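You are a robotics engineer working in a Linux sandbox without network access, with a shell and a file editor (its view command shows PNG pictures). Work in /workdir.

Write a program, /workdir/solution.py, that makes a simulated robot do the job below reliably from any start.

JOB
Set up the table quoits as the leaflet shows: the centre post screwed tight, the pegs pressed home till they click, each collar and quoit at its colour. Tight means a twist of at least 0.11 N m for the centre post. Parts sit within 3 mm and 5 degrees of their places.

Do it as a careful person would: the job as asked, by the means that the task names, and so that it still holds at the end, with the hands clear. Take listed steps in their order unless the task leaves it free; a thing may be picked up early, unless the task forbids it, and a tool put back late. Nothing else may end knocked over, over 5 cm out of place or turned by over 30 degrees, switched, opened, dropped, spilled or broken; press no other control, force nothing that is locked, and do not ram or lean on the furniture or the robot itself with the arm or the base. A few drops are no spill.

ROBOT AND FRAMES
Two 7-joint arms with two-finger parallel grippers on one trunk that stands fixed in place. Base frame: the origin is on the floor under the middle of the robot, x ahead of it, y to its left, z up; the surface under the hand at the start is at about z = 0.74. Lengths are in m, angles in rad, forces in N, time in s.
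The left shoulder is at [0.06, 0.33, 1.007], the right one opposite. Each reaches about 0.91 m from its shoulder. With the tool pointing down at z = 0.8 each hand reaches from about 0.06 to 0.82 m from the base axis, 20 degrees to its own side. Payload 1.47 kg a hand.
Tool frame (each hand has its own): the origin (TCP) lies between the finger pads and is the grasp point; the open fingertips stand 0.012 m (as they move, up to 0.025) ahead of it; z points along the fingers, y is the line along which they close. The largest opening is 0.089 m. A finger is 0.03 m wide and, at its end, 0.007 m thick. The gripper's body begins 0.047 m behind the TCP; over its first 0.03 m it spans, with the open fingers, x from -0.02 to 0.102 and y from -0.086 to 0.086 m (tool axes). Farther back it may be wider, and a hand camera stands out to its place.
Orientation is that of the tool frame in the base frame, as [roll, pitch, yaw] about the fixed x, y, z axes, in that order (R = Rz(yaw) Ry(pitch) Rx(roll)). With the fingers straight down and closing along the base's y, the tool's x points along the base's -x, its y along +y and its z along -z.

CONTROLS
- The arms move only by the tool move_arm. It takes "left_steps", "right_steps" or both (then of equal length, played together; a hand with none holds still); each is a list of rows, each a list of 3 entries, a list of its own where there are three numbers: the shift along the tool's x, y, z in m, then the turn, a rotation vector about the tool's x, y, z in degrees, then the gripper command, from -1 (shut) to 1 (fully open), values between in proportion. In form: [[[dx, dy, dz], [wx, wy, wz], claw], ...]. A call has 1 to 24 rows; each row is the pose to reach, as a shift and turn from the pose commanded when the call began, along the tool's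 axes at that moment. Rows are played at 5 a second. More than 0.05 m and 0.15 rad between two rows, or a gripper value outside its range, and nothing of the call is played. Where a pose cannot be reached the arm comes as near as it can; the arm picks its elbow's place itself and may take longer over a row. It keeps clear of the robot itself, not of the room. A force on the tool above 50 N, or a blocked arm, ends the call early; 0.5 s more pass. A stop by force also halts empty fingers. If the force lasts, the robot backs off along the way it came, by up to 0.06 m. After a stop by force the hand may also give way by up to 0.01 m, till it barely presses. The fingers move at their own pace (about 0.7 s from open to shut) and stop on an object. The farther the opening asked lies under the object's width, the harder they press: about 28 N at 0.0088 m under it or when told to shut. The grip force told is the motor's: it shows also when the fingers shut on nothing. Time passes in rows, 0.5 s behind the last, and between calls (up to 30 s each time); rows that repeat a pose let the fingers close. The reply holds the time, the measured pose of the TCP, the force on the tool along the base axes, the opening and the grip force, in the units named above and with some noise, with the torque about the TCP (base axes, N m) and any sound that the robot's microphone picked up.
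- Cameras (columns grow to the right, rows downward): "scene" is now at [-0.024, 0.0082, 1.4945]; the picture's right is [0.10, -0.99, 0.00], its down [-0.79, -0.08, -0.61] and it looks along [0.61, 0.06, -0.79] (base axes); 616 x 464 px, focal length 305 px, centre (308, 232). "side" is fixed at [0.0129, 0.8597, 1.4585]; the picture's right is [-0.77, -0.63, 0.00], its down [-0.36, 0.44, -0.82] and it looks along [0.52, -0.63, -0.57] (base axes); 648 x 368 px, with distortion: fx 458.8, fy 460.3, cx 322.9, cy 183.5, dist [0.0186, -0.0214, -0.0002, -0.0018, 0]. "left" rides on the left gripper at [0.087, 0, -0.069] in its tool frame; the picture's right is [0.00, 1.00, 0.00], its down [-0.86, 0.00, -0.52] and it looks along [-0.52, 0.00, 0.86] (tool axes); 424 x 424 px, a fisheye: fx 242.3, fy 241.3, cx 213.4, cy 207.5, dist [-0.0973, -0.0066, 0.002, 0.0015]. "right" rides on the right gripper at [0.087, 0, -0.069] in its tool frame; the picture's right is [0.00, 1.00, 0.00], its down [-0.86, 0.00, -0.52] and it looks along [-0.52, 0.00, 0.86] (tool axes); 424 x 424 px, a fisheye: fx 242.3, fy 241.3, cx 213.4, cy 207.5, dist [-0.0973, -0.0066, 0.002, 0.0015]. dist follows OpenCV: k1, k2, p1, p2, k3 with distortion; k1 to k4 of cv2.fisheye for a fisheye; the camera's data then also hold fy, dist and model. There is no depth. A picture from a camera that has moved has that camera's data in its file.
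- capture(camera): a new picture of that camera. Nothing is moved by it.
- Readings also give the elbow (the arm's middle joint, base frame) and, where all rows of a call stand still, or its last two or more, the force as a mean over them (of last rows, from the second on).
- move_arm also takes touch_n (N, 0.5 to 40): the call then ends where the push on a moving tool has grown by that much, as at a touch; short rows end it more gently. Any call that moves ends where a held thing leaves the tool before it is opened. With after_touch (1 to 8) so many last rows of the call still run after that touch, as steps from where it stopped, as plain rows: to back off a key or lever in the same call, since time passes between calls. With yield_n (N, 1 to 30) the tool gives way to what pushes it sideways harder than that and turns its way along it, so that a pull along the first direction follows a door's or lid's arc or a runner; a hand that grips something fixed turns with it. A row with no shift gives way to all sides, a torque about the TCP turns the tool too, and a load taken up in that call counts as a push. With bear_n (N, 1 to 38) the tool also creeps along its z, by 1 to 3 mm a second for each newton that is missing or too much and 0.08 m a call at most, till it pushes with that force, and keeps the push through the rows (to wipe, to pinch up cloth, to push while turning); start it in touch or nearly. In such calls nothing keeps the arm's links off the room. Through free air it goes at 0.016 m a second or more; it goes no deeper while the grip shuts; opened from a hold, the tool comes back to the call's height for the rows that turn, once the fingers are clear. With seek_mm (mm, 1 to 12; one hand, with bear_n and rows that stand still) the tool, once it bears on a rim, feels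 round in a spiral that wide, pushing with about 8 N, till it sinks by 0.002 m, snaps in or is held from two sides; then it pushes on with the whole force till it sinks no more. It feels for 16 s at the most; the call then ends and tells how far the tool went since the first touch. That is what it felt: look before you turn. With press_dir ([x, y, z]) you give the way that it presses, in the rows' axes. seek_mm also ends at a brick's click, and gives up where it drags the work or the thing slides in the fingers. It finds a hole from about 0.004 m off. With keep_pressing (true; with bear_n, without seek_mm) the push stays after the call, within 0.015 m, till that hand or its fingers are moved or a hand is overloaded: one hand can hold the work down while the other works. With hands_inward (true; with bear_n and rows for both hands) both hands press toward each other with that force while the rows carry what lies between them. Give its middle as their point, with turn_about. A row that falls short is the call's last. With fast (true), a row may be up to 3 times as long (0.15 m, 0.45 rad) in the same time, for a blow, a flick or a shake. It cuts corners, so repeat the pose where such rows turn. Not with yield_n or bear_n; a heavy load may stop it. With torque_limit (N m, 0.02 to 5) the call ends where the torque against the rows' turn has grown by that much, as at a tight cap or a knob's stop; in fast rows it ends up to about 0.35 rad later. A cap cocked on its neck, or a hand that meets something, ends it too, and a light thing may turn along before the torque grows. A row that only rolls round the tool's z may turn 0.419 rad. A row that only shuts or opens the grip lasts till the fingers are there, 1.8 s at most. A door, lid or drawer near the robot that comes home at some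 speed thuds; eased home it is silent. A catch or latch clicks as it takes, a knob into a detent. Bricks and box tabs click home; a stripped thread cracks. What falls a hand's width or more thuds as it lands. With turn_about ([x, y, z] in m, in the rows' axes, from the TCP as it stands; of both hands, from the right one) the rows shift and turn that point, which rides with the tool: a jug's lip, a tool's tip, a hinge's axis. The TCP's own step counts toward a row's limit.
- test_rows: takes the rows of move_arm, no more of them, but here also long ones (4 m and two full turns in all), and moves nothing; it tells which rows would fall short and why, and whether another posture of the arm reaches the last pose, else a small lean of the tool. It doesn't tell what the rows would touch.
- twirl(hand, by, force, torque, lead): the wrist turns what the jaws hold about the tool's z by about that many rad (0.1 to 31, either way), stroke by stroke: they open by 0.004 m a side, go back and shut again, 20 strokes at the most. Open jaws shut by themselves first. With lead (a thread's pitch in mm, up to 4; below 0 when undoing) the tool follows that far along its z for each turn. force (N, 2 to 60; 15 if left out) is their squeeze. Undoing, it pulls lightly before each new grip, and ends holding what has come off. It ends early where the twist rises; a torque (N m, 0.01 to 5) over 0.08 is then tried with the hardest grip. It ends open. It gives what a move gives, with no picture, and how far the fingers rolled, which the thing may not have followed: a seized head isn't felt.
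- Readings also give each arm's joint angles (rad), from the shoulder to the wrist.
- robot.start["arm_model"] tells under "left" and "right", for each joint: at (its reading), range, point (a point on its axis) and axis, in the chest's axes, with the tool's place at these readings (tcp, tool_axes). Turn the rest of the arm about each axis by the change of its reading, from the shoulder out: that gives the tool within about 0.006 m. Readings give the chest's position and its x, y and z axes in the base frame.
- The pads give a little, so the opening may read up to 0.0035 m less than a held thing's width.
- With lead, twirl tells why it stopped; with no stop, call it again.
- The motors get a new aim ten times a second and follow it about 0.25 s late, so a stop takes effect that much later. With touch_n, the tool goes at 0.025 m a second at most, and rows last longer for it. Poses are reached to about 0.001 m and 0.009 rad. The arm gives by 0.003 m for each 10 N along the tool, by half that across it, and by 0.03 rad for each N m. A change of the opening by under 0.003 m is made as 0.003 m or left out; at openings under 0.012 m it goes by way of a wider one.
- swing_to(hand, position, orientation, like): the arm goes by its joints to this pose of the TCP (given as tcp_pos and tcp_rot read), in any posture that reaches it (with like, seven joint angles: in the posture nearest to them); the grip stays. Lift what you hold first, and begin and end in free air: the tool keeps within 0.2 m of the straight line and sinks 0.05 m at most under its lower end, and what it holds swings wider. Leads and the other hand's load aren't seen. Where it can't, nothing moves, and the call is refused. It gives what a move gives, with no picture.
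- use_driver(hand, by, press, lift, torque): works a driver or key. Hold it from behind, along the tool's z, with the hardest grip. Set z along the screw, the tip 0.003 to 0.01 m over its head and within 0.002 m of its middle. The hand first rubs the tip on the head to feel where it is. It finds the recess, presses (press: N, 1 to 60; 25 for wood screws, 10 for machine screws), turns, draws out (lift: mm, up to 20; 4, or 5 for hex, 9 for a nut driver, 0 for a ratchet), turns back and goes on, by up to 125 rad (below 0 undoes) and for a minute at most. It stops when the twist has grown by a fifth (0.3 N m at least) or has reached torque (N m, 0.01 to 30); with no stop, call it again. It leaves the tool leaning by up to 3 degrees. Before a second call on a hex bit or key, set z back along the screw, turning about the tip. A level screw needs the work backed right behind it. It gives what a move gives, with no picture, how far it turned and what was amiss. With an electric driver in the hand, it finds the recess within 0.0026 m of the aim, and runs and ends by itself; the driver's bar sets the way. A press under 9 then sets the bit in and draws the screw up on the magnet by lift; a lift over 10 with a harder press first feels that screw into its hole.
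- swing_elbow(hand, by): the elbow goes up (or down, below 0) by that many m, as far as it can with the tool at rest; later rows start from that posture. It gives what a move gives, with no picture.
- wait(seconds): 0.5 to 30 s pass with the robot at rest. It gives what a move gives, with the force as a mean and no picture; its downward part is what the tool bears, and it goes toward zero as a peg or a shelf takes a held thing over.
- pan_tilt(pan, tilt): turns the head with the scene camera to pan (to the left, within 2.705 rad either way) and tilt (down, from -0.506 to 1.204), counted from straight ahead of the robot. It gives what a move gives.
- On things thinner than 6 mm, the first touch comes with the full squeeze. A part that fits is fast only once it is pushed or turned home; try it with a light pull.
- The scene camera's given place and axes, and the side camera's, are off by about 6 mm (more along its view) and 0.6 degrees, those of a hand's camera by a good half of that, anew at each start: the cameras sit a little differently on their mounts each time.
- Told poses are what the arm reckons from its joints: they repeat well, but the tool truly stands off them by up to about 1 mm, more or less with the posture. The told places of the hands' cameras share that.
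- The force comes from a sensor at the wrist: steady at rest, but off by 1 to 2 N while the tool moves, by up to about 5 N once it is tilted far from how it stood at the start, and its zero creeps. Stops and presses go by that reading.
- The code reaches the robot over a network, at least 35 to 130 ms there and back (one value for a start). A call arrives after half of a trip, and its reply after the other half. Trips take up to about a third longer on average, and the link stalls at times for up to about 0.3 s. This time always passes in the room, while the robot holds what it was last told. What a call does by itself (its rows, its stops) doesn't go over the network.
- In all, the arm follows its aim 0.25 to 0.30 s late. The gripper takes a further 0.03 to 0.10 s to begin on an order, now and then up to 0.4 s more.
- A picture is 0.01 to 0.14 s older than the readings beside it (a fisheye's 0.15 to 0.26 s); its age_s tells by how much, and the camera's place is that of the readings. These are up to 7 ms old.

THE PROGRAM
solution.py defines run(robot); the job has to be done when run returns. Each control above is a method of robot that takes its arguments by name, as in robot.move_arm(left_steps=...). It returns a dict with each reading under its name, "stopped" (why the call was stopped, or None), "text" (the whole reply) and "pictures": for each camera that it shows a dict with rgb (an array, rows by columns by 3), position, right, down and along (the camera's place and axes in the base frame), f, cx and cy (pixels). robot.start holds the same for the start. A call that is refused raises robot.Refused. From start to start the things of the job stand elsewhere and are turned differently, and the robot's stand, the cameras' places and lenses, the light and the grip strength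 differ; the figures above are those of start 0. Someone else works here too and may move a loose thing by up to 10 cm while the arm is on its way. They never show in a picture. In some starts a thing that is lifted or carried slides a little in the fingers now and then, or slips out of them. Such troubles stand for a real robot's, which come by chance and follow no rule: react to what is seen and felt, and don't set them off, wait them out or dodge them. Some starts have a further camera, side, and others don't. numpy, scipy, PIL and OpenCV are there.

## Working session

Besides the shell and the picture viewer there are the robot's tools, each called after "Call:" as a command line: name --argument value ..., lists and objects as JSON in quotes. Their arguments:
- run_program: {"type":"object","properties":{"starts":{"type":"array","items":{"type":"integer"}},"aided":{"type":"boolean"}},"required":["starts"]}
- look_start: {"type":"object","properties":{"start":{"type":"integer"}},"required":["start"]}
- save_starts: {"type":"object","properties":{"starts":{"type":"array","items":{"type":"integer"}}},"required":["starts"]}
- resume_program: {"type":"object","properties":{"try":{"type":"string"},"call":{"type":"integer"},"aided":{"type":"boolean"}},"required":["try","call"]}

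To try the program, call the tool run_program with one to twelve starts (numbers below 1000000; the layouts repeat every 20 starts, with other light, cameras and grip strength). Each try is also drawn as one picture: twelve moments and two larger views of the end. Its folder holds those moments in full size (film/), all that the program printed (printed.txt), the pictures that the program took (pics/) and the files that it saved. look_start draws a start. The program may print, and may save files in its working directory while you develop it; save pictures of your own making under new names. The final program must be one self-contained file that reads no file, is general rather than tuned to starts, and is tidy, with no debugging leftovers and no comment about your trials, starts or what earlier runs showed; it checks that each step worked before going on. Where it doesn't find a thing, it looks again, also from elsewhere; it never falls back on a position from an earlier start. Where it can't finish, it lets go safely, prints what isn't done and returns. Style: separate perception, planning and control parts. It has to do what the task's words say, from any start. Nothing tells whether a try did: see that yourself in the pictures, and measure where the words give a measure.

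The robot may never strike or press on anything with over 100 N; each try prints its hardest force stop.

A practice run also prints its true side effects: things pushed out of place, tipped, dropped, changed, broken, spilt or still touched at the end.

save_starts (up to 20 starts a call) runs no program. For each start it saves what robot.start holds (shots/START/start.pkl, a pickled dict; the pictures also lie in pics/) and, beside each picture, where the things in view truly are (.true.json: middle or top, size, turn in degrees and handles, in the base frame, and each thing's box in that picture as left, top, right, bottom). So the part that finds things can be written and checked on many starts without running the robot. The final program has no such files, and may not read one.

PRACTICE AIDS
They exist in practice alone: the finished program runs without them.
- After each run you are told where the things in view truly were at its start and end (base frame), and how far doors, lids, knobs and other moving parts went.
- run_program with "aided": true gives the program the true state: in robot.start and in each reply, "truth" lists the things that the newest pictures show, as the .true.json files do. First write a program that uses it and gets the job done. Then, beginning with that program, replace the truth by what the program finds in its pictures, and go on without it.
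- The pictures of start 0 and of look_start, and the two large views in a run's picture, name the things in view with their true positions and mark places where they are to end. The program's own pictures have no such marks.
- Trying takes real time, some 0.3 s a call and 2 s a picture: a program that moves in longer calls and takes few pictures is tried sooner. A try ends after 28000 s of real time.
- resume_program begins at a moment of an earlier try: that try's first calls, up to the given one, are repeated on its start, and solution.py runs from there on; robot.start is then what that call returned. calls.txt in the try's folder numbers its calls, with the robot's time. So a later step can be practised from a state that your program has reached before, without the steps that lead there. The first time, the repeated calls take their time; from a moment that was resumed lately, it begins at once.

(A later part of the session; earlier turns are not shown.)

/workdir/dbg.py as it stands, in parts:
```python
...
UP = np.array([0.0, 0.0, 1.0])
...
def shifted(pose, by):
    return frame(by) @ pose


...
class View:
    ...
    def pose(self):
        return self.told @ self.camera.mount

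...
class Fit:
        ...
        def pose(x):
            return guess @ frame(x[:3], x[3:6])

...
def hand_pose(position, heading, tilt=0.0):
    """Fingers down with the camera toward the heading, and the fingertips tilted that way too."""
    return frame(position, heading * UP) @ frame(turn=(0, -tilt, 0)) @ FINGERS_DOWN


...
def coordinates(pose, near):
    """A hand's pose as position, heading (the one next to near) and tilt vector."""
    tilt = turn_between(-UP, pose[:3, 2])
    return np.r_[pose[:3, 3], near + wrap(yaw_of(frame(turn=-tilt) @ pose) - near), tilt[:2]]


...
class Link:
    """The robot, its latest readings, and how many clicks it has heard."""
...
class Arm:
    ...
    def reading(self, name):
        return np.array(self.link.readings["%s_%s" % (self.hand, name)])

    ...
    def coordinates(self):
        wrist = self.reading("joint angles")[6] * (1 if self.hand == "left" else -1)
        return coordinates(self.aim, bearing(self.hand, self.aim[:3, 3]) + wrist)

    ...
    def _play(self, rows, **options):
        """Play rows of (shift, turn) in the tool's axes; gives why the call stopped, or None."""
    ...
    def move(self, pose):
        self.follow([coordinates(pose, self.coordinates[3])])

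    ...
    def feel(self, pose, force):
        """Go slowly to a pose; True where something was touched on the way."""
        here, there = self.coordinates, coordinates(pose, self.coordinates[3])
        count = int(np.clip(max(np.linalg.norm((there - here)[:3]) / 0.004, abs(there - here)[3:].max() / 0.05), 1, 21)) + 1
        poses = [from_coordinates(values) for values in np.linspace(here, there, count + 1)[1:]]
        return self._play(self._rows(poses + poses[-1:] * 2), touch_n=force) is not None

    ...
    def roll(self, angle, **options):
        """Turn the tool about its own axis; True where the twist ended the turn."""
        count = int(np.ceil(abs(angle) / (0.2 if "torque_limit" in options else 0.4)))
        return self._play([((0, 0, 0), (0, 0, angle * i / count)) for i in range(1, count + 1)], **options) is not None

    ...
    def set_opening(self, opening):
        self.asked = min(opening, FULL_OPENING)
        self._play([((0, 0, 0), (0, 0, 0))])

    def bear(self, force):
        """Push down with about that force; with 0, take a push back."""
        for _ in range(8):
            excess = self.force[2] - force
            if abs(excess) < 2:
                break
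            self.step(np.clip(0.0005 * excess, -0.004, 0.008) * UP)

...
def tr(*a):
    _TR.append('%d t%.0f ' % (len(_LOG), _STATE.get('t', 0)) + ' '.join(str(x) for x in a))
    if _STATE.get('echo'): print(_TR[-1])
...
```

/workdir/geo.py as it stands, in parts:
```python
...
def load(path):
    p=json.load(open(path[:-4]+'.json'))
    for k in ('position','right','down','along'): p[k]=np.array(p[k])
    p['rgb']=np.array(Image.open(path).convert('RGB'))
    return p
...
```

```bash
cd /workdir
for r in 005 006 007 008 009 010 011; do echo == $r; wc -l runs/${r}_start0/printed.txt; grep -n "def run" -A14 runs/${r}_start0/solution.py | cut -c1-150 | head -18; done | head -150
```

```text
== 005
15 runs/005_start0/printed.txt
63:def run(robot):
64-    b=Bot(robot); h='left'
65-    b.go('right',[0.40,-0.3,1.0],att(0))
66-    y=np.radians(-94); u=np.array([np.cos(y),np.sin(y),0]); g=np.array([0.455,0.388,0])-0.04*u
67-    b.go(h,g+[0,0,0.9],att(y),w=0.06); b.go(h,g+[0,0,0.80],hold=1); b.shot(h)
68-    b.go(h,g+[0,0,0.752+tip(0.036)],att(y)); b.grip(h,0); b.info(h,'grip'); b.shot(h)
69-    b.go(h,g+[0,0,0.88],att(y)); b.info(h,'lift'); print(brief(b.truth('upper',h)))
70-    b.go(h,[0.565,0.05,0.88],att(0)); b.go(h,[0.565,0.05,0.80],att(0),hold=1); print(brief(b.truth('bar',h)))
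71-    b.rel(h,[0,0,-0.04],n=20,touch_n=4); b.info(h,'touch'); print(brief(b.truth('bar',h)))
72-    b.rel(h,[0,0,0],n=6,bear_n=12,seek_mm=4); b.info(h,'seek'); print(brief(b.truth('bar',h)))
73-    b.grip(h,0.05); b.rel(h,[0,0,0.08],n=2); print(brief(b.truth('bar',h)))
74-    b.go(h,[0.627,0.259,0.9],att(0),w=0.04); b.go(h,[0.627,0.259,0.86],att(0),hold=1);b.shot(h)
75-    b.go(h,[0.627,0.259,0.825],att(0)); b.grip(h,0); b.info(h,'grip'); b.shot(h)
76-    b.go(h,[0.627,0.259,0.87],att(0)); b.shot(h)
77-    c=np.array(b.truth('lower',h)[0]['centre']); 
== 006
8 runs/006_start0/printed.txt
63:def run(robot):
64-    b=Bot(robot); h='left'
65-    b.call('wait',seconds=0.5); b.claw[h]=-1
66-    for i in range(4):
67-        r=b.call('twirl',hand=h,by=10,force=20,torque=0.18,lead=1.0); b.info(h,'tw'); print(brief(b.truth('post',h)),brief(b.truth('lower',h)))
== 007
26 runs/007_start0/printed.txt
63:def run(robot):
64-    b=Bot(robot); h='left'
65-    b.call('wait',seconds=0.5); b.claw[h]=-1
66-    def roll(ang,step=0.4,**k):
67-        n=int(np.ceil(abs(ang)/step))
68-        return b.call('move_arm',left_steps=[[[0,0,0],[0,0,float(np.degrees(ang*i/n))],b.claw[h]] for i in range(1,n+1)],**k)
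69-    def st(): 
70-        T=b.truth(None,h); print('    ',brief([t for t in T if 'post' in t['name'] or 'lower' in t['name']]))
71-    b.grip(h,0.03); roll(-2.0); 
72-    for i in range(4):
73-        b.grip(h,0); roll(4.8,bear_n=3,torque_limit=0.08); b.info(h,'s'); st()
74-        b.grip(h,0.03); roll(-4.8)
75-    b.grip(h,0); roll(4.8,step=0.2,bear_n=15,torque_limit=0.08); b.info(h,'s'); st()
76-    for i in range(12):
77-        roll(0.06,step=0.02,bear_n=20); b.info(h,'t'); 
== 008
22 runs/008_start0/printed.txt
63:def run(robot):
64-    b=Bot(robot); h='left'
65-    b.call('wait',seconds=0.5); b.claw[h]=-1
66-    def roll(ang,step=0.4,**k):
67-        n=int(np.ceil(abs(ang)/step))
68-        return b.call('move_arm',left_steps=[[[0,0,0],[0,0,float(np.degrees(ang*i/n))],b.claw[h]] for i in range(1,n+1)],**k)
69-    def st(): 
70-        T=b.truth(None,h); return [t['yaw'] for t in T if 'post' in t['name'] or 'lower' in t['name']]
71-    b.grip(h,0.03); roll(-3.5); b.grip(h,0); roll(0.3,step=0.05,bear_n=20)
72-    for i in range(22):
73-        r=roll(0.06,step=0.02,bear_n=25); print(r['left_force'],r['left_torque'],round(b.att(h)[0],3),st() if i%2 else '',r['stopped'],[l for l in 
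== 009
15 runs/009_start0/printed.txt
63:def run(robot):
64-    b=Bot(robot); h='left'
65-    b.call('wait',seconds=0.5); b.claw[h]=-1
66-    def st(n=('post','lower')): 
67-        T=b.truth(None,h); print('   ',brief([t for t in T if any(k in t['name'] for k in n)]))
68-    b.grip(h,0.03); b.go(h,b.pose(h)[0],att(2.3))
69-    a=att(0,0.6,np.pi/2); z=mat(a)[:,2]; P=np.array([0.603,0.044-0.112,0.76])-0.024*z
70-    b.go('right',P+[0,-0.05,0.1],a,w=0); b.go('right',P+[0,0,0.015],a)
71-    b.rel('right',[0,0,-0.02],n=10,touch_n=3); b.info('right','touch')
72-    d=mat(a).T@[0,0,-1.]
73-    b.rel('right',[0,0,0],n=5,bear_n=12,keep_pressing=True,press_dir=list(map(float,d))); b.info('right','bear'); st()
74-    for i in range(2):
75-        r=b.call('twirl',hand=h,by=31 if i==0 else 1,force=15,torque=0.2,lead=1.0); b.info(h,'tw'); print(r['right_force']); st()
76-    b.go('right',P+[0,-0.03,0.05],a); b.go('right',[0.5,-0.3,0.95],att(0))
77-    b.grip(h,0.04); b.rel(h,[0,0,0.06],n=2); st()
== 010
22 runs/010_start0/printed.txt
63:def run(robot):
64-    b=Bot(robot); h='left'
65-    b.call('wait',seconds=0.5); b.claw[h]=-1; b.claw['right']=-1
66-    def st(n=('post','lower')): 
67-        T=b.truth(None,h); print('   ',brief([t for t in T if any(k in t['name'] for k in n)]))
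68-    def ex(r): return [l[:90] for l in r['text'].split('\n') if not l.startswith(('t:','left_','right_','chest','head','left joints','right joints'
69-    for i in range(12):
70-        r=b.rel(h,[0,0,-0.0015],n=1,hold=2); print(r['left_tcp_pos'],r['left_force'],ex(r),[k for k in r if 'sound' in k])
71-    b.shot(h); b.grip(h,0.035); b.rel(h,[0,0,0.07],n=2); b.shot(h)
72-    b.go(h,[0.6025,0.0445,0.9],att(1.5)); b.go(h,[0.6025,0.0445,0.837],att(1.5),w=0.027)
73-    a=att(0,0.6,np.pi/2); z=mat(a)[:,2]; P=np.array([0.603,0.044-0.112,0.76])-0.024*z
74-    b.go('right',P+[0,-0.05,0.1],a,w=0); b.go('right',P+[0,0,0.015],a)
75-    b.rel('right',[0,0,-0.02],n=10,touch_n=3)
76-    d=mat(a).T@[0,0,-1.]
77-    b.rel('right',[0,0,0],n=5,bear_n=12,keep_pressing=True,press_dir=list(map(float,d)))
== 011
7 runs/011_start0/printed.txt
63:def run(robot):
64-    import pickle
65-    b=Bot(robot); log=[]
66-    def shot(h):
67-        p=b.shot(h); log.append((h,{k:v for k,v in b.last.items() if k!='pictures'},p))
68-    b.go('left',[0.5,0.15,0.98],att(0),w=0.05)
69-    a=att(-np.pi/2-0.0,1.03,np.pi/2); R=mat(a)
70-    b.go('right',[0.5,-0.2,1.05],att(-np.pi/2))
71-    b.go('right',np.array([0.5,-0.16,1.04])-R@[0.087,0,-0.069],a,hold=1); shot('right')
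72-    b.go('left',[0.5,0.15,0.98],att(np.pi/2),w=0.05,hold=1); shot('right')
73-    b.grip('left',0.02); shot('right')
74-    b.go('right',[0.5,-0.3,1.0],att(0))
75-    def view(h,C,hd,t,d):
76-        a=att(hd,t); R=mat(a); b.go(h,np.array(C)-d*R@[-0.52,0,0.86]-R@[0.087,0,-0.069],a,hold=1,w=0.0888); shot(h)
77-    view('right',[0.592,-0.266,0.753],0,0.54,0.15); view('right',[0.592,-0.266,0.753],0,0,0.15)
```

```bash
cd /workdir && for r in 006 007 008 009 010; do echo == $r; cut -c1-210 runs/${r}_start0/printed.txt | tail -22; done
```

```text
== 006
tw left t 99.4 p [0.6026, 0.0457, 0.8398] a [-0.581  -0.0066  0.0056] F [0.0, -0.2, 0.3] T [0.03, -0.01, 0.0] w 0.0265 0.1 ['fingers rolled: 10.001', 'strokes: 5']
[('centre post', [0.603, 0.045, 0.804], 58.0, 0)] [('lower cross bar', [0.603, 0.045, 0.757], -93.0, 0)]
tw left t 137.2 p [0.6029, 0.0468, 0.8383] a [-1.166  -0.0061  0.0143] F [0.1, -0.3, 0.3] T [0.04, 0.02, 0.0] w 0.0275 0.0 ['fingers rolled: 10.001', 'strokes: 5']
[('centre post', [0.602, 0.046, 0.803], -154.0, 0)] [('lower cross bar', [0.602, 0.046, 0.757], -97.0, 0)]
tw left t 175.4 p [0.6035, 0.0477, 0.8381] a [-1.7422 -0.0135  0.0273] F [0.3, -0.2, 0.0] T [0.04, 0.04, 0.0] w 0.0269 0.0 ['fingers rolled: 10.001', 'strokes: 5']
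[('centre post', [0.603, 0.047, 0.802], 0.0, 0)] [('lower cross bar', [0.603, 0.047, 0.757], 2.0, 0)]
tw left t 212.6 p [0.6028, 0.0465, 0.8383] a [-2.3151 -0.0134  0.0268] F [0.5, 0.0, -0.1] T [0.01, 0.08, 0.01] w 0.0275 0.0 ['fingers rolled: 10.001', 'strokes: 5']
[('centre post', [0.602, 0.045, 0.802], 152.0, 0)] [('lower cross bar', [0.602, 0.045, 0.757], 158.0, 0)]
== 007
s left t 87.3 p [0.6031, 0.045, 0.8353] a [-2.801  -0.0027 -0.0031] F [0.2, 0.0, 2.9] T [0.06, 0.04, 0.01] w 0.0181 27.6 []
     [('lower cross bar', [0.603, 0.044, 0.757], -91.0, 0), ('centre post', [0.603, 0.044, 0.804], 166.0, 0)]
s left t 96.0 p [0.6028, 0.0448, 0.8327] a [-2.799   0.0001 -0.0021] F [0.1, 0.3, 2.8] T [0.01, 0.06, 0.01] w 0.0181 27.5 []
     [('lower cross bar', [0.603, 0.044, 0.757], -91.0, 0), ('centre post', [0.603, 0.044, 0.803], -110.0, 0)]
s left t 106.5 p [0.6052, 0.0445, 0.8305] a [-2.794  -0.0039 -0.0057] F [-3.5, 2.1, 14.2] T [0.24, 0.08, 0.04] w 0.0176 28.3 []
     [('lower cross bar', [0.605, 0.043, 0.757], -91.0, 0), ('centre post', [0.605, 0.043, 0.802], -25.0, 0)]
t left t 107.8 p [0.6055, 0.0444, 0.8305] a [-2.859  -0.0015 -0.0077] F [-6.4, 4.4, 19.7] T [0.25, 0.12, 0.04] w 0.0176 27.7 []
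t left t 108.9 p [0.6055, 0.0443, 0.8305] a [-2.916  -0.0019 -0.0076] F [-7.0, 4.9, 21.5] T [0.24, 0.25, 0.07] w 0.0176 27.3 []
t left t 110.1 p [0.6056, 0.0443, 0.8304] a [-2.976  -0.0024 -0.0075] F [-6.4, 4.2, 19.8] T [0.22, 0.17, 0.05] w 0.0176 28.1 []
     [('lower cross bar', [0.605, 0.043, 0.757], -91.0, 0), ('centre post', [0.606, 0.043, 0.802], -35.0, 0)]
t left t 111.3 p [0.6056, 0.0442, 0.8304] a [-3.033  -0.0028 -0.0073] F [-6.4, 4.4, 19.9] T [0.2, 0.16, 0.03] w 0.0176 28.0 []
t left t 112.5 p [0.6057, 0.0442, 0.8303] a [-3.096  -0.0032 -0.0092] F [-6.2, 3.6, 21.0] T [0.19, 0.19, 0.04] w 0.0176 27.8 []
t left t 113.7 p [0.6057, 0.0442, 0.8302] a [-3.1572 -0.0038 -0.0109] F [-5.9, 3.6, 20.9] T [0.18, 0.19, 0.04] w 0.0176 28.3 []
     [('lower cross bar', [0.606, 0.043, 0.757], -91.0, 0), ('centre post', [0.606, 0.043, 0.802], -45.0, 0)]
t left t 114.9 p [0.6055, 0.0442, 0.8301] a [-3.2152 -0.0026 -0.0138] F [-3.4, 2.8, 18.7] T [0.15, 0.16, 0.04] w 0.0176 28.0 []
t left t 116.1 p [0.6057, 0.0439, 0.83] a [-3.2742 -0.0022 -0.0118] F [-4.2, 3.5, 19.5] T [0.08, 0.17, 0.05] w 0.0176 27.8 []
t left t 117.2 p [0.6059, 0.044, 0.8298] a [-3.3402 -0.0039 -0.0114] F [-3.8, 3.5, 20.0] T [0.17, 0.05, 0.05] w 0.0181 27.6 []
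     [('lower cross bar', [0.606, 0.043, 0.757], -91.0, 0), ('centre post', [0.606, 0.043, 0.802], -55.0, 0)]
t left t 118.5 p [0.6058, 0.0439, 0.8297] a [-3.3962 -0.0044 -0.0154] F [-3.8, 2.9, 20.5] T [0.1, 0.18, 0.04] w 0.0181 28.4 []
t left t 119.7 p [0.6059, 0.0441, 0.8296] a [-3.4542 -0.0058 -0.0128] F [-3.1, 1.9, 18.7] T [0.19, 0.15, 0.04] w 0.0181 27.4 []
t left t 120.8 p [0.6059, 0.044, 0.8295] a [-3.5132 -0.0066 -0.0125] F [-3.9, 3.0, 20.0] T [0.17, 0.14, 0.05] w 0.0181 28.0 []
     [('lower cross bar', [0.606, 0.043, 0.757], -91.0, 0), ('centre post', [0.606, 0.043, 0.802], -64.0, 0)]
== 008
[-2.7, 2.4, 17.6] [0.12, 0.1, 0.09] -0.374  None []
[-1.2, 1.1, 16.6] [0.06, 0.04, 0.11] -0.434 [-91.0, -82.0] None []
[-2.9, 2.1, 20.7] [0.08, 0.0, 0.12] -0.496  None []
[-5.4, 4.1, 25.6] [0.07, 0.11, 0.15] -0.55 [-91.0, -86.0] None []
[-4.8, 3.4, 24.1] [0.05, 0.03, 0.14] -0.607  None []
[-5.2, 3.6, 25.1] [0.11, 0.12, 0.14] -0.67 [-91.0, -91.0] None []
[-5.3, 4.1, 25.1] [0.01, 0.12, 0.13] -0.733  None []
[-2.4, 2.0, 24.1] [0.04, 0.14, 0.11] -0.793 [-91.0, -92.0] None []
[-3.0, 2.6, 25.8] [-0.03, 0.21, 0.19] -0.848  None []
[-3.3, 2.6, 25.6] [-0.1, 0.16, 0.16] -0.913 [-91.0, -95.0] None []
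[-3.5, 3.2, 26.0] [-0.08, 0.16, 0.2] -0.969  None []
[-5.2, 2.8, 26.8] [0.07, 0.18, 0.16] -1.028 [-91.0, -96.0] None []
[-2.1, 1.6, 24.3] [-0.1, 0.32, 0.2] -1.087  None []
[-2.8, 2.9, 25.7] [-0.02, 0.21, 0.19] -1.152 [-91.0, -97.0] None []
[-1.8, 0.9, 25.4] [-0.1, 0.3, 0.11] -1.216  None []
[-8.1, 4.0, 28.3] [-0.08, -0.79, 0.02] -1.272 [-91.0, -98.0] None []
[-8.6, 3.9, 29.5] [-0.09, -0.85, 0.13] -1.332  None []
[4.9, -1.5, 19.8] [-0.23, 0.82, 0.23] -1.389 [-92.0, -104.0] None []
[-3.4, 1.9, 29.5] [0.08, 1.32, -0.07] -1.456  None []
[-3.0, 0.1, 22.9] [-0.17, -1.14, 0.25] -1.511 [-92.0, -109.0] None []
[-7.5, 1.9, 26.9] [-0.15, -1.28, 0.26] -1.576  None []
[-5.8, 2.0, 29.9] [0.0, 0.75, 0.09] -1.635 [-93.0, -113.0] None []
== 009
touch right t 72.6 p [0.6036, -0.0818, 0.7832] a [ 0.0009  0.6066 -0.0026] F [-1.0, -0.1, -0.4] T [0.05, -0.12, -0.09] w 0.0 22.3 ["stopped in row 7 (right hand): the force on the tool changed by as much as was
bear right t 74.2 p [0.6039, -0.0816, 0.783] a [ 0.0019  0.6126 -0.002 ] F [-6.2, -3.3, 13.1] T [0.11, 0.1, -0.03] w 0.0 22.3 []
    [('lower cross bar', [0.603, 0.044, 0.757], -91.0, 0), ('centre post', [0.603, 0.044, 0.806], -88.0, 0)]
tw left t 135.7 p [0.6029, 0.0457, 0.8378] a [-3.117   0.0065  0.0052] F [0.0, 0.0, 0.2] T [-0.01, 0.0, 0.01] w 0.0275 0.0 ['fingers rolled: 21.118', 'strokes: 7']
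[-3.2, -1.4, 11.7]
    [('lower cross bar', [0.603, 0.045, 0.757], -90.0, 0), ('centre post', [0.603, 0.045, 0.802], 140.0, 0)]
tw left t 148.1 p [0.6037, 0.0468, 0.8377] a [-3.049   0.0067 -0.0014] F [0.0, -0.3, 0.0] T [0.04, -0.01, 0.0] w 0.0275 0.1 ['fingers rolled: 0.995', 'strokes: 2']
[-3.1, -1.3, 11.6]
    [('lower cross bar', [0.603, 0.045, 0.757], -90.0, 0), ('centre post', [0.603, 0.045, 0.802], 83.0, 0)]
right go [ 0.603  -0.1116  0.8298] err [-1.8     1.0514 -7.8081] [-0.01   0.    -0.002] t 149.3 [0.382, 0.522, -0.188, 1.854, 0.935, 0.874, -0.433]
    [('lower cross bar', [0.602, 0.044, 0.757], -91.0, 0), ('centre post', [0.602, 0.044, 0.802], 83.0, 0)]
grip left t 162.0 p [0.6256, 0.3146, 0.8203] a [0.004  0.0016 0.003 ] F [0.0, 0.2, 0.3] T [-0.01, -0.02, 0.0] w 0.0141 27.8 []
up left t 163.0 p [0.6257, 0.3145, 0.8246] a [0.004  0.0016 0.003 ] F [0.1, 0.1, -0.1] T [-0.02, 0.01, 0.01] w 0.0141 27.8 []
up left t 164.4 p [0.6253, 0.3138, 0.8602] a [-0.003   0.0016  0.003 ] F [0.2, -0.2, -0.2] T [0.04, 0.01, 0.01] w 0.0141 27.9 []
touch left t 171.2 p [0.6034, 0.134, 0.8263] a [ 1.576   0.     -0.0036] F [0.2, -0.1, 0.2] T [0.03, 0.02, 0.01] w 0.0141 28.2 ["stopped in row 9 (left hand): the force on the tool changed by as much as was ask
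== 010
[0.6036, 0.134, 0.8268] [0.0, -0.2, 2.5] [] []
[0.6036, 0.134, 0.8257] [-0.8, 0.2, 4.6] [] []
[0.6037, 0.134, 0.8253] [-1.4, 0.4, 6.1] [] []
[0.6037, 0.1338, 0.8233] [-1.4, 0.3, 6.0] [] []
[0.6038, 0.1338, 0.8229] [-2.1, 0.5, 7.4] [] []
[0.6043, 0.134, 0.8225] [-2.3, 0.5, 8.8] [] []
[0.6042, 0.1339, 0.8223] [-2.4, 0.9, 10.3] [] []
[0.6041, 0.1336, 0.8219] [-2.9, 1.2, 11.9] [] []
[0.6041, 0.1334, 0.8215] [-3.6, 1.2, 13.4] [] []
[0.6043, 0.1332, 0.8208] [-4.5, 0.7, 15.4] [] []
[0.6044, 0.1332, 0.8207] [-4.9, 0.8, 16.8] [] []
[0.6041, 0.1334, 0.8171] [-4.1, 1.1, 13.2] ['heard: snap'] []
0.2 215.8 [0.6022, 0.045, 0.8368] the twist at the wrist rose to the torque asked for ['fingers rolled: 3.316', 'strokes: 3', 'stopped: the twist at the wrist rose to the torque asked for']
    [('lower cross bar', [0.602, 0.045, 0.757], -90.0, 0), ('centre post', [0.602, 0.044, 0.802], -93.0, 0)]
0.2 242.2 [0.6062, 0.0435, 0.8377] the twist at the wrist rose to the torque asked for ['fingers rolled: 3.142', 'strokes: 4', 'stopped: the twist at the wrist rose to the torque asked for']
    [('lower cross bar', [0.606, 0.044, 0.757], -92.0, 0), ('centre post', [0.606, 0.044, 0.802], -91.0, 0)]
0.3 297.6 [0.6118, 0.0443, 0.838] None ['fingers rolled: 6.004', 'strokes: 8']
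    [('lower cross bar', [0.612, 0.044, 0.757], -94.0, 0), ('centre post', [0.612, 0.044, 0.802], -99.0, 0)]
0.45 324.9 [0.6165, 0.0445, 0.8388] None ['fingers rolled: 6.004', 'strokes: 4']
    [('lower cross bar', [0.62, 0.042, 0.757], -98.0, 0), ('centre post', [0.62, 0.042, 0.802], -103.0, 0)]
0.7 350.4 [0.6208, 0.0416, 0.8391] it turns too hard, or the strokes slip, at about 0.21 N m ['fingers rolled: 3.019', 'strokes: 4', 'stopped: it turns too hard, or the strokes slip, at about 0.21 N m']
    [('lower cross bar', [0.621, 0.042, 0.757], -98.0, 0), ('centre post', [0.621, 0.042, 0.802], -104.0, 0)]
```

```bash
cd /workdir && python3 -c "
import pickle, numpy as np
s,L=pickle.load(open('runs/016_start23/log.pkl','rb'))
for i in range(46,66):
    n,k,r=L[i]
    t=r.get('truth'); t=t['things'] if isinstance(t,dict) else t
    p=[x for x in t if 'post' in x['name']][0]
    print(i+1,n, 'hand %.2f'%np.degrees(r['left_tcp_rot'][2]), 'post',p['yaw'], p['centre'],p['foot_top_z'],r['left_force'],r['left_torque'],r['left_gripper_width'],r['left_joint angles'][6])
print(L[131][2]['text'])
"

```

```text
47 wait hand 1.89 post -93.0 [0.656, 0.101, 0.802] [0.76, 0.844] [0.5, -0.3, -0.6] [0.0, 0.0, 0.01] 0.018 0.721
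48 wait hand 1.89 post -93.0 [0.656, 0.101, 0.802] [0.76, 0.844] [0.6, -0.3, -0.3] [0.0, 0.01, 0.01] 0.018 0.721
49 wait hand 1.89 post -93.0 [0.656, 0.101, 0.802] [0.76, 0.844] [0.6, -0.3, -0.3] [0.02, 0.03, 0.01] 0.018 0.721
50 move_arm hand -1.60 post -97.0 [0.656, 0.101, 0.802] [0.76, 0.844] [-0.1, 0.4, -0.2] [-0.06, -0.03, -0.01] 0.018 0.663
51 wait hand -1.60 post -97.0 [0.656, 0.101, 0.802] [0.76, 0.844] [0.4, 0.3, 0.0] [-0.07, 0.15, 0.01] 0.018 0.663
52 wait hand -1.60 post -97.0 [0.656, 0.101, 0.802] [0.76, 0.844] [0.7, -0.1, 0.0] [-0.09, 0.13, 0.0] 0.018 0.663
53 wait hand -1.60 post -97.0 [0.656, 0.101, 0.802] [0.76, 0.844] [0.5, -0.2, -0.2] [-0.1, -0.03, 0.04] 0.018 0.663
54 wait hand -1.60 post -97.0 [0.656, 0.101, 0.802] [0.76, 0.844] [0.9, -0.5, -0.2] [0.09, -0.07, -0.01] 0.018 0.661
55 wait hand -1.60 post -97.0 [0.656, 0.101, 0.802] [0.76, 0.844] [0.8, -0.3, -0.4] [0.1, 0.08, -0.03] 0.018 0.663
56 wait hand -1.60 post -97.0 [0.656, 0.101, 0.802] [0.76, 0.844] [0.9, -0.6, -0.2] [0.09, 0.08, 0.04] 0.018 0.663
57 wait hand -1.60 post -97.0 [0.656, 0.101, 0.802] [0.76, 0.844] [0.6, -0.3, -0.5] [0.01, -0.01, 0.02] 0.018 0.663
58 wait hand -1.60 post -97.0 [0.656, 0.101, 0.802] [0.76, 0.844] [0.8, 0.0, -0.3] [-0.11, 0.05, -0.05] 0.018 0.663
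59 wait hand -1.60 post -97.0 [0.656, 0.101, 0.802] [0.76, 0.844] [-0.1, 0.5, 0.1] [0.02, 0.04, -0.05] 0.018 0.663
60 wait hand -2.18 post 172.0 [0.657, 0.1, 0.802] [0.76, 0.844] [-1.3, 2.3, 3.7] [-0.01, 0.05, -0.05] 0.018 0.651
61 wait hand -2.12 post 172.0 [0.657, 0.1, 0.802] [0.76, 0.844] [-1.1, 1.7, 3.6] [0.01, 0.08, 0.03] 0.018 0.654
62 wait hand -2.12 post 172.0 [0.657, 0.1, 0.802] [0.76, 0.844] [-1.5, 1.7, 3.7] [0.2, -0.03, 0.02] 0.018 0.654
63 wait hand -2.12 post 172.0 [0.657, 0.1, 0.802] [0.76, 0.844] [-1.1, 1.6, 3.4] [0.09, 0.06, 0.13] 0.018 0.656
64 wait hand -2.01 post 172.0 [0.657, 0.1, 0.802] [0.76, 0.844] [-1.5, 1.8, 3.8] [0.2, -0.01, 0.03] 0.018 0.656
65 move_arm hand -5.10 post 172.0 [0.657, 0.101, 0.802] [0.76, 0.844] [-0.2, 2.2, 2.9] [0.02, 0.15, 0.13] 0.018 0.602
66 wait hand -5.21 post 172.0 [0.657, 0.101, 0.802] [0.76, 0.844] [-0.3, 2.4, 2.8] [-0.09, 0.12, 0.07] 0.018 0.602
t: 418.8
left_tcp_pos: [0.6558, 0.1004, 0.8292]
left_tcp_rot: [-3.14, 0.002, -0.292]
left_force: [0.4, 0.4, -0.3]
left_mean force: [0.22, 0.34, -0.37]
left_torque: [-0.07, 0.08, 0.0]
left_gripper_width: 0.0275
left_gripper_force: 0.1
left_joint angles: [-0.147, 0.871, 0.757, 1.389, -0.621, 1.129, 0.408]
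left_elbow: [0.311, 0.3309, 1.1669]
right_tcp_pos: [0.656, -0.0171, 0.7726]
right_tcp_rot: [3.141, 0.298, -1.573]
right_force: [0.7, 0.0, 0.3]
right_mean force: [0.43, -0.84, 0.45]
right_torque: [-0.09, -0.16, 0.06]
right_gripper_width: 0.036
right_gripper_force: 27.8
right_joint angles: [0.902, 1.016, -0.754, 1.349, 1.07, 1.075, 1.436]
right_elbow: [0.2549, -0.1411, 1.129]
chest position: [0.0001, 0.0001, 1.007]
chest axes: [[1.0, 0.0, 0.0], [0.0, 1.0, 0.0], [0.0, 0.0, 1.0]]
head pan, tilt: [0.253, 0.979]
stops so far: 1, the hardest at 50 N
fingers rolled: 0.0
strokes: 2
stopped: the twist at the wrist rose to the torque asked for
```

```bash
cd /workdir
cat > probe_t.py <<'EOF'

def truth(link):
    t = link.readings.get('truth'); t = t['things'] if isinstance(t, dict) else t
    g = lambda n: next((x for x in t if n in x['name']), {})
    return g('post')['yaw'] - g('upper')['yaw'], g('upper')['yaw'], g('upper')['centre'][:2]
def rolls(L, angle, step, hold=1, **k):
    n = int(np.ceil(abs(angle) / step))
    return L._play([((0, 0, 0), (0, 0, angle * min(i, n) / n)) for i in range(1, n + 1 + hold)], **k)
def _run(robot):
    link = Link(robot); L = Arm(link, 'left')
    L.asked = 0.034
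    def grip(z, heading=1.93):
        L.roll(L.coordinates[3] - heading)
        c = truth(link)[2]
        L.move(hand_pose((c[0] - 0.0005, c[1] - 0.0005, z), heading)); L.set_opening(0.0)
    def free():
        L.bear(0); L.set_opening(0.034)
    grip(0.829); L.bear(10); L.roll(1.5); free(); tr('at', truth(link))
    for z, push, step in ((0.829, 10, 0.1), (0.829, 20, 0.1), (0.829, 30, 0.1), (0.829, 20, 0.4), (0.805, 20, 0.1), (0.829, 20, 0.06)):
        grip(z); L.bear(push); a = truth(link)
        rolls(L, 1.3, step); b = truth(link)
        tr('S', z, push, step, a, b, L.force, L.reading('torque'), 'z %.4f' % L.pose[2, 3])
        free(); tr('   free', truth(link))
        grip(z, 0.0); L.bear(20); rolls(L, -np.radians(-70 - truth(link)[0]), 0.1); tr('   undone', truth(link), L.reading('torque')); free()
EOF
cat dbg.py probe_t.py > solution.py
```

```text
(no output)
```

Call:
resume_program --try "runs/014_start23" --call 131 --aided true

```text
start 23: the program ran to its end; ended at 455 s after 156 calls; force stops 0; side effects: none; picture: runs/017_start23/film.png
truly, at the start (base frame, m): lower cross bar middle [0.655, 0.1, 0.757], turned -90.0 degrees; upper cross bar middle [0.531, 0.407, 0.758], turned -88.0 degrees; red collar middle [0.586, 0.36, 0.754], turned 30.0 degrees; red quoit middle [0.618, -0.368, 0.753], turned -52.0 degrees; blue collar middle [0.602, 0.592, 0.746], turned -9.0 degrees; blue quoit middle [0.475, -0.174, 0.753], turned -74.0 degrees; yellow collar middle [0.645, 0.297, 0.754], turned -61.0 degrees; yellow quoit middle [0.631, -0.228, 0.753], turned 54.0 degrees; green collar middle [0.616, 0.409, 0.754], turned -88.0 degrees; green quoit middle [0.535, -0.253, 0.753], turned -81.0 degrees; white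 collar middle [0.641, 0.459, 0.754], turned -121.0 degrees; white quoit middle [0.586, -0.145, 0.753], turned 8.0 degrees; centre post middle [0.704, 0.307, 0.79], turned -88.0 degrees; peg middle [0.697, 0.512, 0.788], turned -88.0 degrees; peg middle [0.699, 0.462, 0.788], turned -88.0 degrees; peg middle [0.701, 0.412, 0.788], turned -88.0 degrees
truly, at the end (base frame, m): lower cross bar middle [0.643, 0.099, 0.757], turned -93.0 degrees; upper cross bar middle [0.642, 0.099, 0.75], turned -3.0 degrees; red collar middle [0.586, 0.361, 0.754], turned 30.0 degrees; red quoit middle [0.618, -0.368, 0.753], turned -52.0 degrees; blue collar middle [0.602, 0.592, 0.746], turned -9.0 degrees; blue quoit middle [0.475, -0.174, 0.753], turned -74.0 degrees; yellow collar middle [0.645, 0.297, 0.754], turned -61.0 degrees; yellow quoit middle [0.631, -0.228, 0.753], turned 54.0 degrees; green collar middle [0.615, 0.41, 0.754], turned -88.0 degrees; green quoit middle [0.535, -0.253, 0.753], turned -81.0 degrees; white collar middle [0.641, 0.459, 0.754], turned -121.0 degrees; white quoit middle [0.586, -0.145, 0.753], turned 8.0 degrees; centre post middle [0.643, 0.099, 0.802], turned -118.0 degrees; peg middle [0.697, 0.512, 0.788], turned -88.0 degrees; peg middle [0.699, 0.462, 0.788], turned -88.0 degrees; peg middle [0.7, 0.412, 0.788], turned -88.0 degrees
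calls 156 t 455.2 cpu 1
```

```bash
cd /workdir && grep -v '   \. ' runs/017_start23/trace.txt | cut -c1-200
```

```text
9 t259 at (-71.0, 0.0, [0.656, 0.101])
16 t270 S 0.829 10 0.1 (-71.0, 0.0, [0.656, 0.101]) (-117.0, 0.0, [0.656, 0.101]) [-2.8  1.6  7.5] [0.07 0.05 0.14] z 0.8275
19 t273    free (-117.0, 0.0, [0.655, 0.101])
27 t284    undone (-117.0, 0.0, [0.656, 0.101]) [ 0.1   0.06 -0.12]
39 t301 S 0.829 20 0.1 (-116.0, 0.0, [0.656, 0.1]) (-116.0, -2.0, [0.655, 0.099]) [0.1 0.6 8.3] [0.09 0.18 0.1 ] z 0.8213
42 t304    free (-117.0, -2.0, [0.653, 0.1])
50 t315    undone (-117.0, -2.0, [0.655, 0.099]) [ 0.07  0.04 -0.12]
66 t336 S 0.829 30 0.1 (-116.0, -2.0, [0.653, 0.1]) (-117.0, -2.0, [0.653, 0.1]) [1.4 1.3 8.3] [ 0.05 -0.03  0.11] z 0.8044
70 t341    free (-116.0, -3.0, [0.65, 0.1])
78 t352    undone (-107.0, -3.0, [0.651, 0.099]) [ 0.16  0.13 -0.11]
91 t368 S 0.829 20 0.4 (-107.0, -3.0, [0.649, 0.099]) (-114.0, -3.0, [0.649, 0.099]) [1.3 1.2 7. ] [-0.02  0.1   0.18] z 0.8217
95 t373    free (-114.0, -3.0, [0.646, 0.099])
103 t384    undone (-111.0, -3.0, [0.648, 0.098]) [ 0.05  0.08 -0.15]
116 t401 S 0.805 20 0.1 (-111.0, -3.0, [0.646, 0.099]) (-118.0, -3.0, [0.646, 0.099]) [ 0.8  0.9 11. ] [0.05 0.12 0.1 ] z 0.8012
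120 t406    free (-118.0, -3.0, [0.644, 0.1])
128 t417    undone (-91.0, -3.0, [0.645, 0.099]) [ 0.14  0.09 -0.03]
140 t435 S 0.829 20 0.06 (-91.0, -3.0, [0.643, 0.099]) (-115.0, -3.0, [0.644, 0.098]) [-2.2  1.1  9. ] [0.1  0.06 0.13] z 0.8233
143 t439    free (-116.0, -3.0, [0.643, 0.099])
151 t449    undone (-114.0, -4.0, [0.644, 0.098]) [ 0.07  0.07 -0.14]
```

```bash
cd /workdir
cat > probe_t.py <<'EOF'

def truth(link):
    t = link.readings.get('truth'); t = t['things'] if isinstance(t, dict) else t
    g = lambda n: next((x for x in t if n in x['name']), {})
    return g('post')['yaw'] - g('upper')['yaw'], g('upper')['yaw'], g('upper')['centre'][:2]
def rolls(L, angle, step, hold=1, **k):
    n = int(np.ceil(abs(angle) / step))
    return L._play([((0, 0, 0), (0, 0, angle * min(i, n) / n)) for i in range(1, n + 1 + hold)], **k)
def _run(robot):
    link = Link(robot); L = Arm(link, 'left')
    L.asked = 0.034
    def grip(z, heading=1.93):
        L.roll(L.coordinates[3] - heading)
        c = truth(link)[2]
        L.move(hand_pose((c[0] - 0.0005, c[1] - 0.0005, z), heading))
    def free():
        L.bear(0); L.set_opening(0.034)
    grip(0.829); L.set_opening(0); L.bear(10); L.roll(1.5); free(); tr('at', truth(link))
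    for push, shut in ((15, 0), (30, 0), (10, 1), (20, 1), (30, 1)):
        grip(0.812); t = L.feel(shifted(L.pose, -0.022 * UP), 3); tr('palm', t, L.pose[:3, 3])
        if shut: L.set_opening(0)
        L.bear(push); a = truth(link)
        rolls(L, 0.9, 0.1); b = truth(link)
        T = [L.reading('torque')[2]]
        for _ in range(3): rolls(L, 0.1, 0.05, 0); T.append(L.reading('torque')[2])
        tr('S', push, shut, a, b, truth(link), L.force, L.reading('torque'), np.array(T), 'z %.4f' % L.pose[2, 3])
        free(); tr('   free', truth(link)); L.move(shifted(L.pose, 0.012 * UP))
EOF
cat dbg.py probe_t.py > solution.py
```

```text
(no output)
```

Call:
resume_program --try "runs/014_start23" --call 131 --aided true

```text
start 23: the program ran to its end; ended at 380 s after 100 calls; force stops 0; side effects: none; picture: runs/018_start23/film.png
truly, at the start (base frame, m): lower cross bar middle [0.655, 0.1, 0.757], turned -90.0 degrees; upper cross bar middle [0.531, 0.407, 0.758], turned -88.0 degrees; red collar middle [0.586, 0.36, 0.754], turned 30.0 degrees; red quoit middle [0.618, -0.368, 0.753], turned -52.0 degrees; blue collar middle [0.602, 0.592, 0.746], turned -9.0 degrees; blue quoit middle [0.475, -0.174, 0.753], turned -74.0 degrees; yellow collar middle [0.645, 0.297, 0.754], turned -61.0 degrees; yellow quoit middle [0.631, -0.228, 0.753], turned 54.0 degrees; green collar middle [0.616, 0.409, 0.754], turned -88.0 degrees; green quoit middle [0.535, -0.253, 0.753], turned -81.0 degrees; white collar middle [0.641, 0.459, 0.754], turned -121.0 degrees; white quoit middle [0.586, -0.145, 0.753], turned 8.0 degrees; centre post middle [0.704, 0.307, 0.79], turned -88.0 degrees; peg middle [0.697, 0.512, 0.788], turned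 -88.0 degrees; peg middle [0.699, 0.462, 0.788], turned -88.0 degrees; peg middle [0.701, 0.412, 0.788], turned -88.0 degrees
truly, at the end (base frame, m): lower cross bar middle [0.648, 0.097, 0.757], turned -113.0 degrees; upper cross bar middle [0.648, 0.097, 0.75], turned -23.0 degrees; red collar middle [0.586, 0.361, 0.754], turned 30.0 degrees; red quoit middle [0.618, -0.368, 0.753], turned -52.0 degrees; blue collar middle [0.602, 0.592, 0.746], turned -9.0 degrees; blue quoit middle [0.475, -0.174, 0.753], turned -74.0 degrees; yellow collar middle [0.645, 0.297, 0.754], turned -61.0 degrees; yellow quoit middle [0.631, -0.228, 0.753], turned 54.0 degrees; green collar middle [0.615, 0.41, 0.754], turned -88.0 degrees; green quoit middle [0.535, -0.253, 0.753], turned -81.0 degrees; white collar middle [0.641, 0.459, 0.754], turned -121.0 degrees; white quoit middle [0.586, -0.145, 0.753], turned 8.0 degrees; centre post middle [0.648, 0.097, 0.802], turned -166.0 degrees; peg middle [0.697, 0.512, 0.788], turned -88.0 degrees; peg middle [0.699, 0.462, 0.788], turned -88.0 degrees; peg middle [0.7, 0.412, 0.788], turned -88.0 degrees
calls 100 t 379.8 cpu 1
```

```bash
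cd /workdir && grep -v '   \. ' runs/018_start23/trace.txt | cut -c1-230
```

```text
9 t259 at (-71.0, 0.0, [0.656, 0.101])
12 t264 palm True [0.6554 0.1004 0.7974]
19 t273 S 15 0 (-71.0, 0.0, [0.657, 0.101]) (-114.0, 0.0, [0.657, 0.1]) (-114.0, 0.0, [0.657, 0.1]) [ 0.3  0.7 12.1] [-0.01  0.03  0.18] [0.11 0.14 0.11 0.18] z 0.7972
24 t278    free (-114.0, 0.0, [0.655, 0.101])
28 t284 palm True [0.6551 0.1009 0.7972]
39 t298 S 30 0 (-114.0, 0.0, [0.658, 0.099]) (-128.0, 0.0, [0.659, 0.099]) (-127.0, -1.0, [0.659, 0.099]) [-3.4  1.2 26.9] [-0.03 -0.12  0.32] [0.27 0.31 0.32 0.32] z 0.7969
46 t306    free (-127.0, -1.0, [0.654, 0.102])
50 t312 palm True [0.6537 0.1015 0.7974]
57 t321 S 10 1 (-127.0, -1.0, [0.654, 0.101]) (-128.0, -8.0, [0.654, 0.1]) (-128.0, -11.0, [0.655, 0.1]) [0.6 0.5 7. ] [0.1  0.03 0.24] [0.23 0.2  0.28 0.24] z 0.7973
61 t327    free (-128.0, -12.0, [0.652, 0.1])
65 t333 palm True [0.6517 0.0989 0.7972]
74 t345 S 20 1 (-129.0, -11.0, [0.652, 0.099]) (-130.0, -15.0, [0.654, 0.099]) (-132.0, -18.0, [0.655, 0.097]) [ 0.3  0.5 18.6] [0.59 1.09 0.21] [0.12 0.15 0.11 0.21] z 0.7969
79 t352    free (-132.0, -19.0, [0.651, 0.099])
83 t359 palm True [0.6503 0.0988 0.7972]
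94 t373 S 30 1 (-131.0, -19.0, [0.658, 0.094]) (-143.0, -19.0, [0.657, 0.094]) (-143.0, -23.0, [0.655, 0.093]) [-7.   4.2 33.3] [ 0.01 -0.21  0.17] [ 0.43 -0.06  0.15  0.17] z 0.7968
99 t378    free (-143.0, -23.0, [0.648, 0.097])
```

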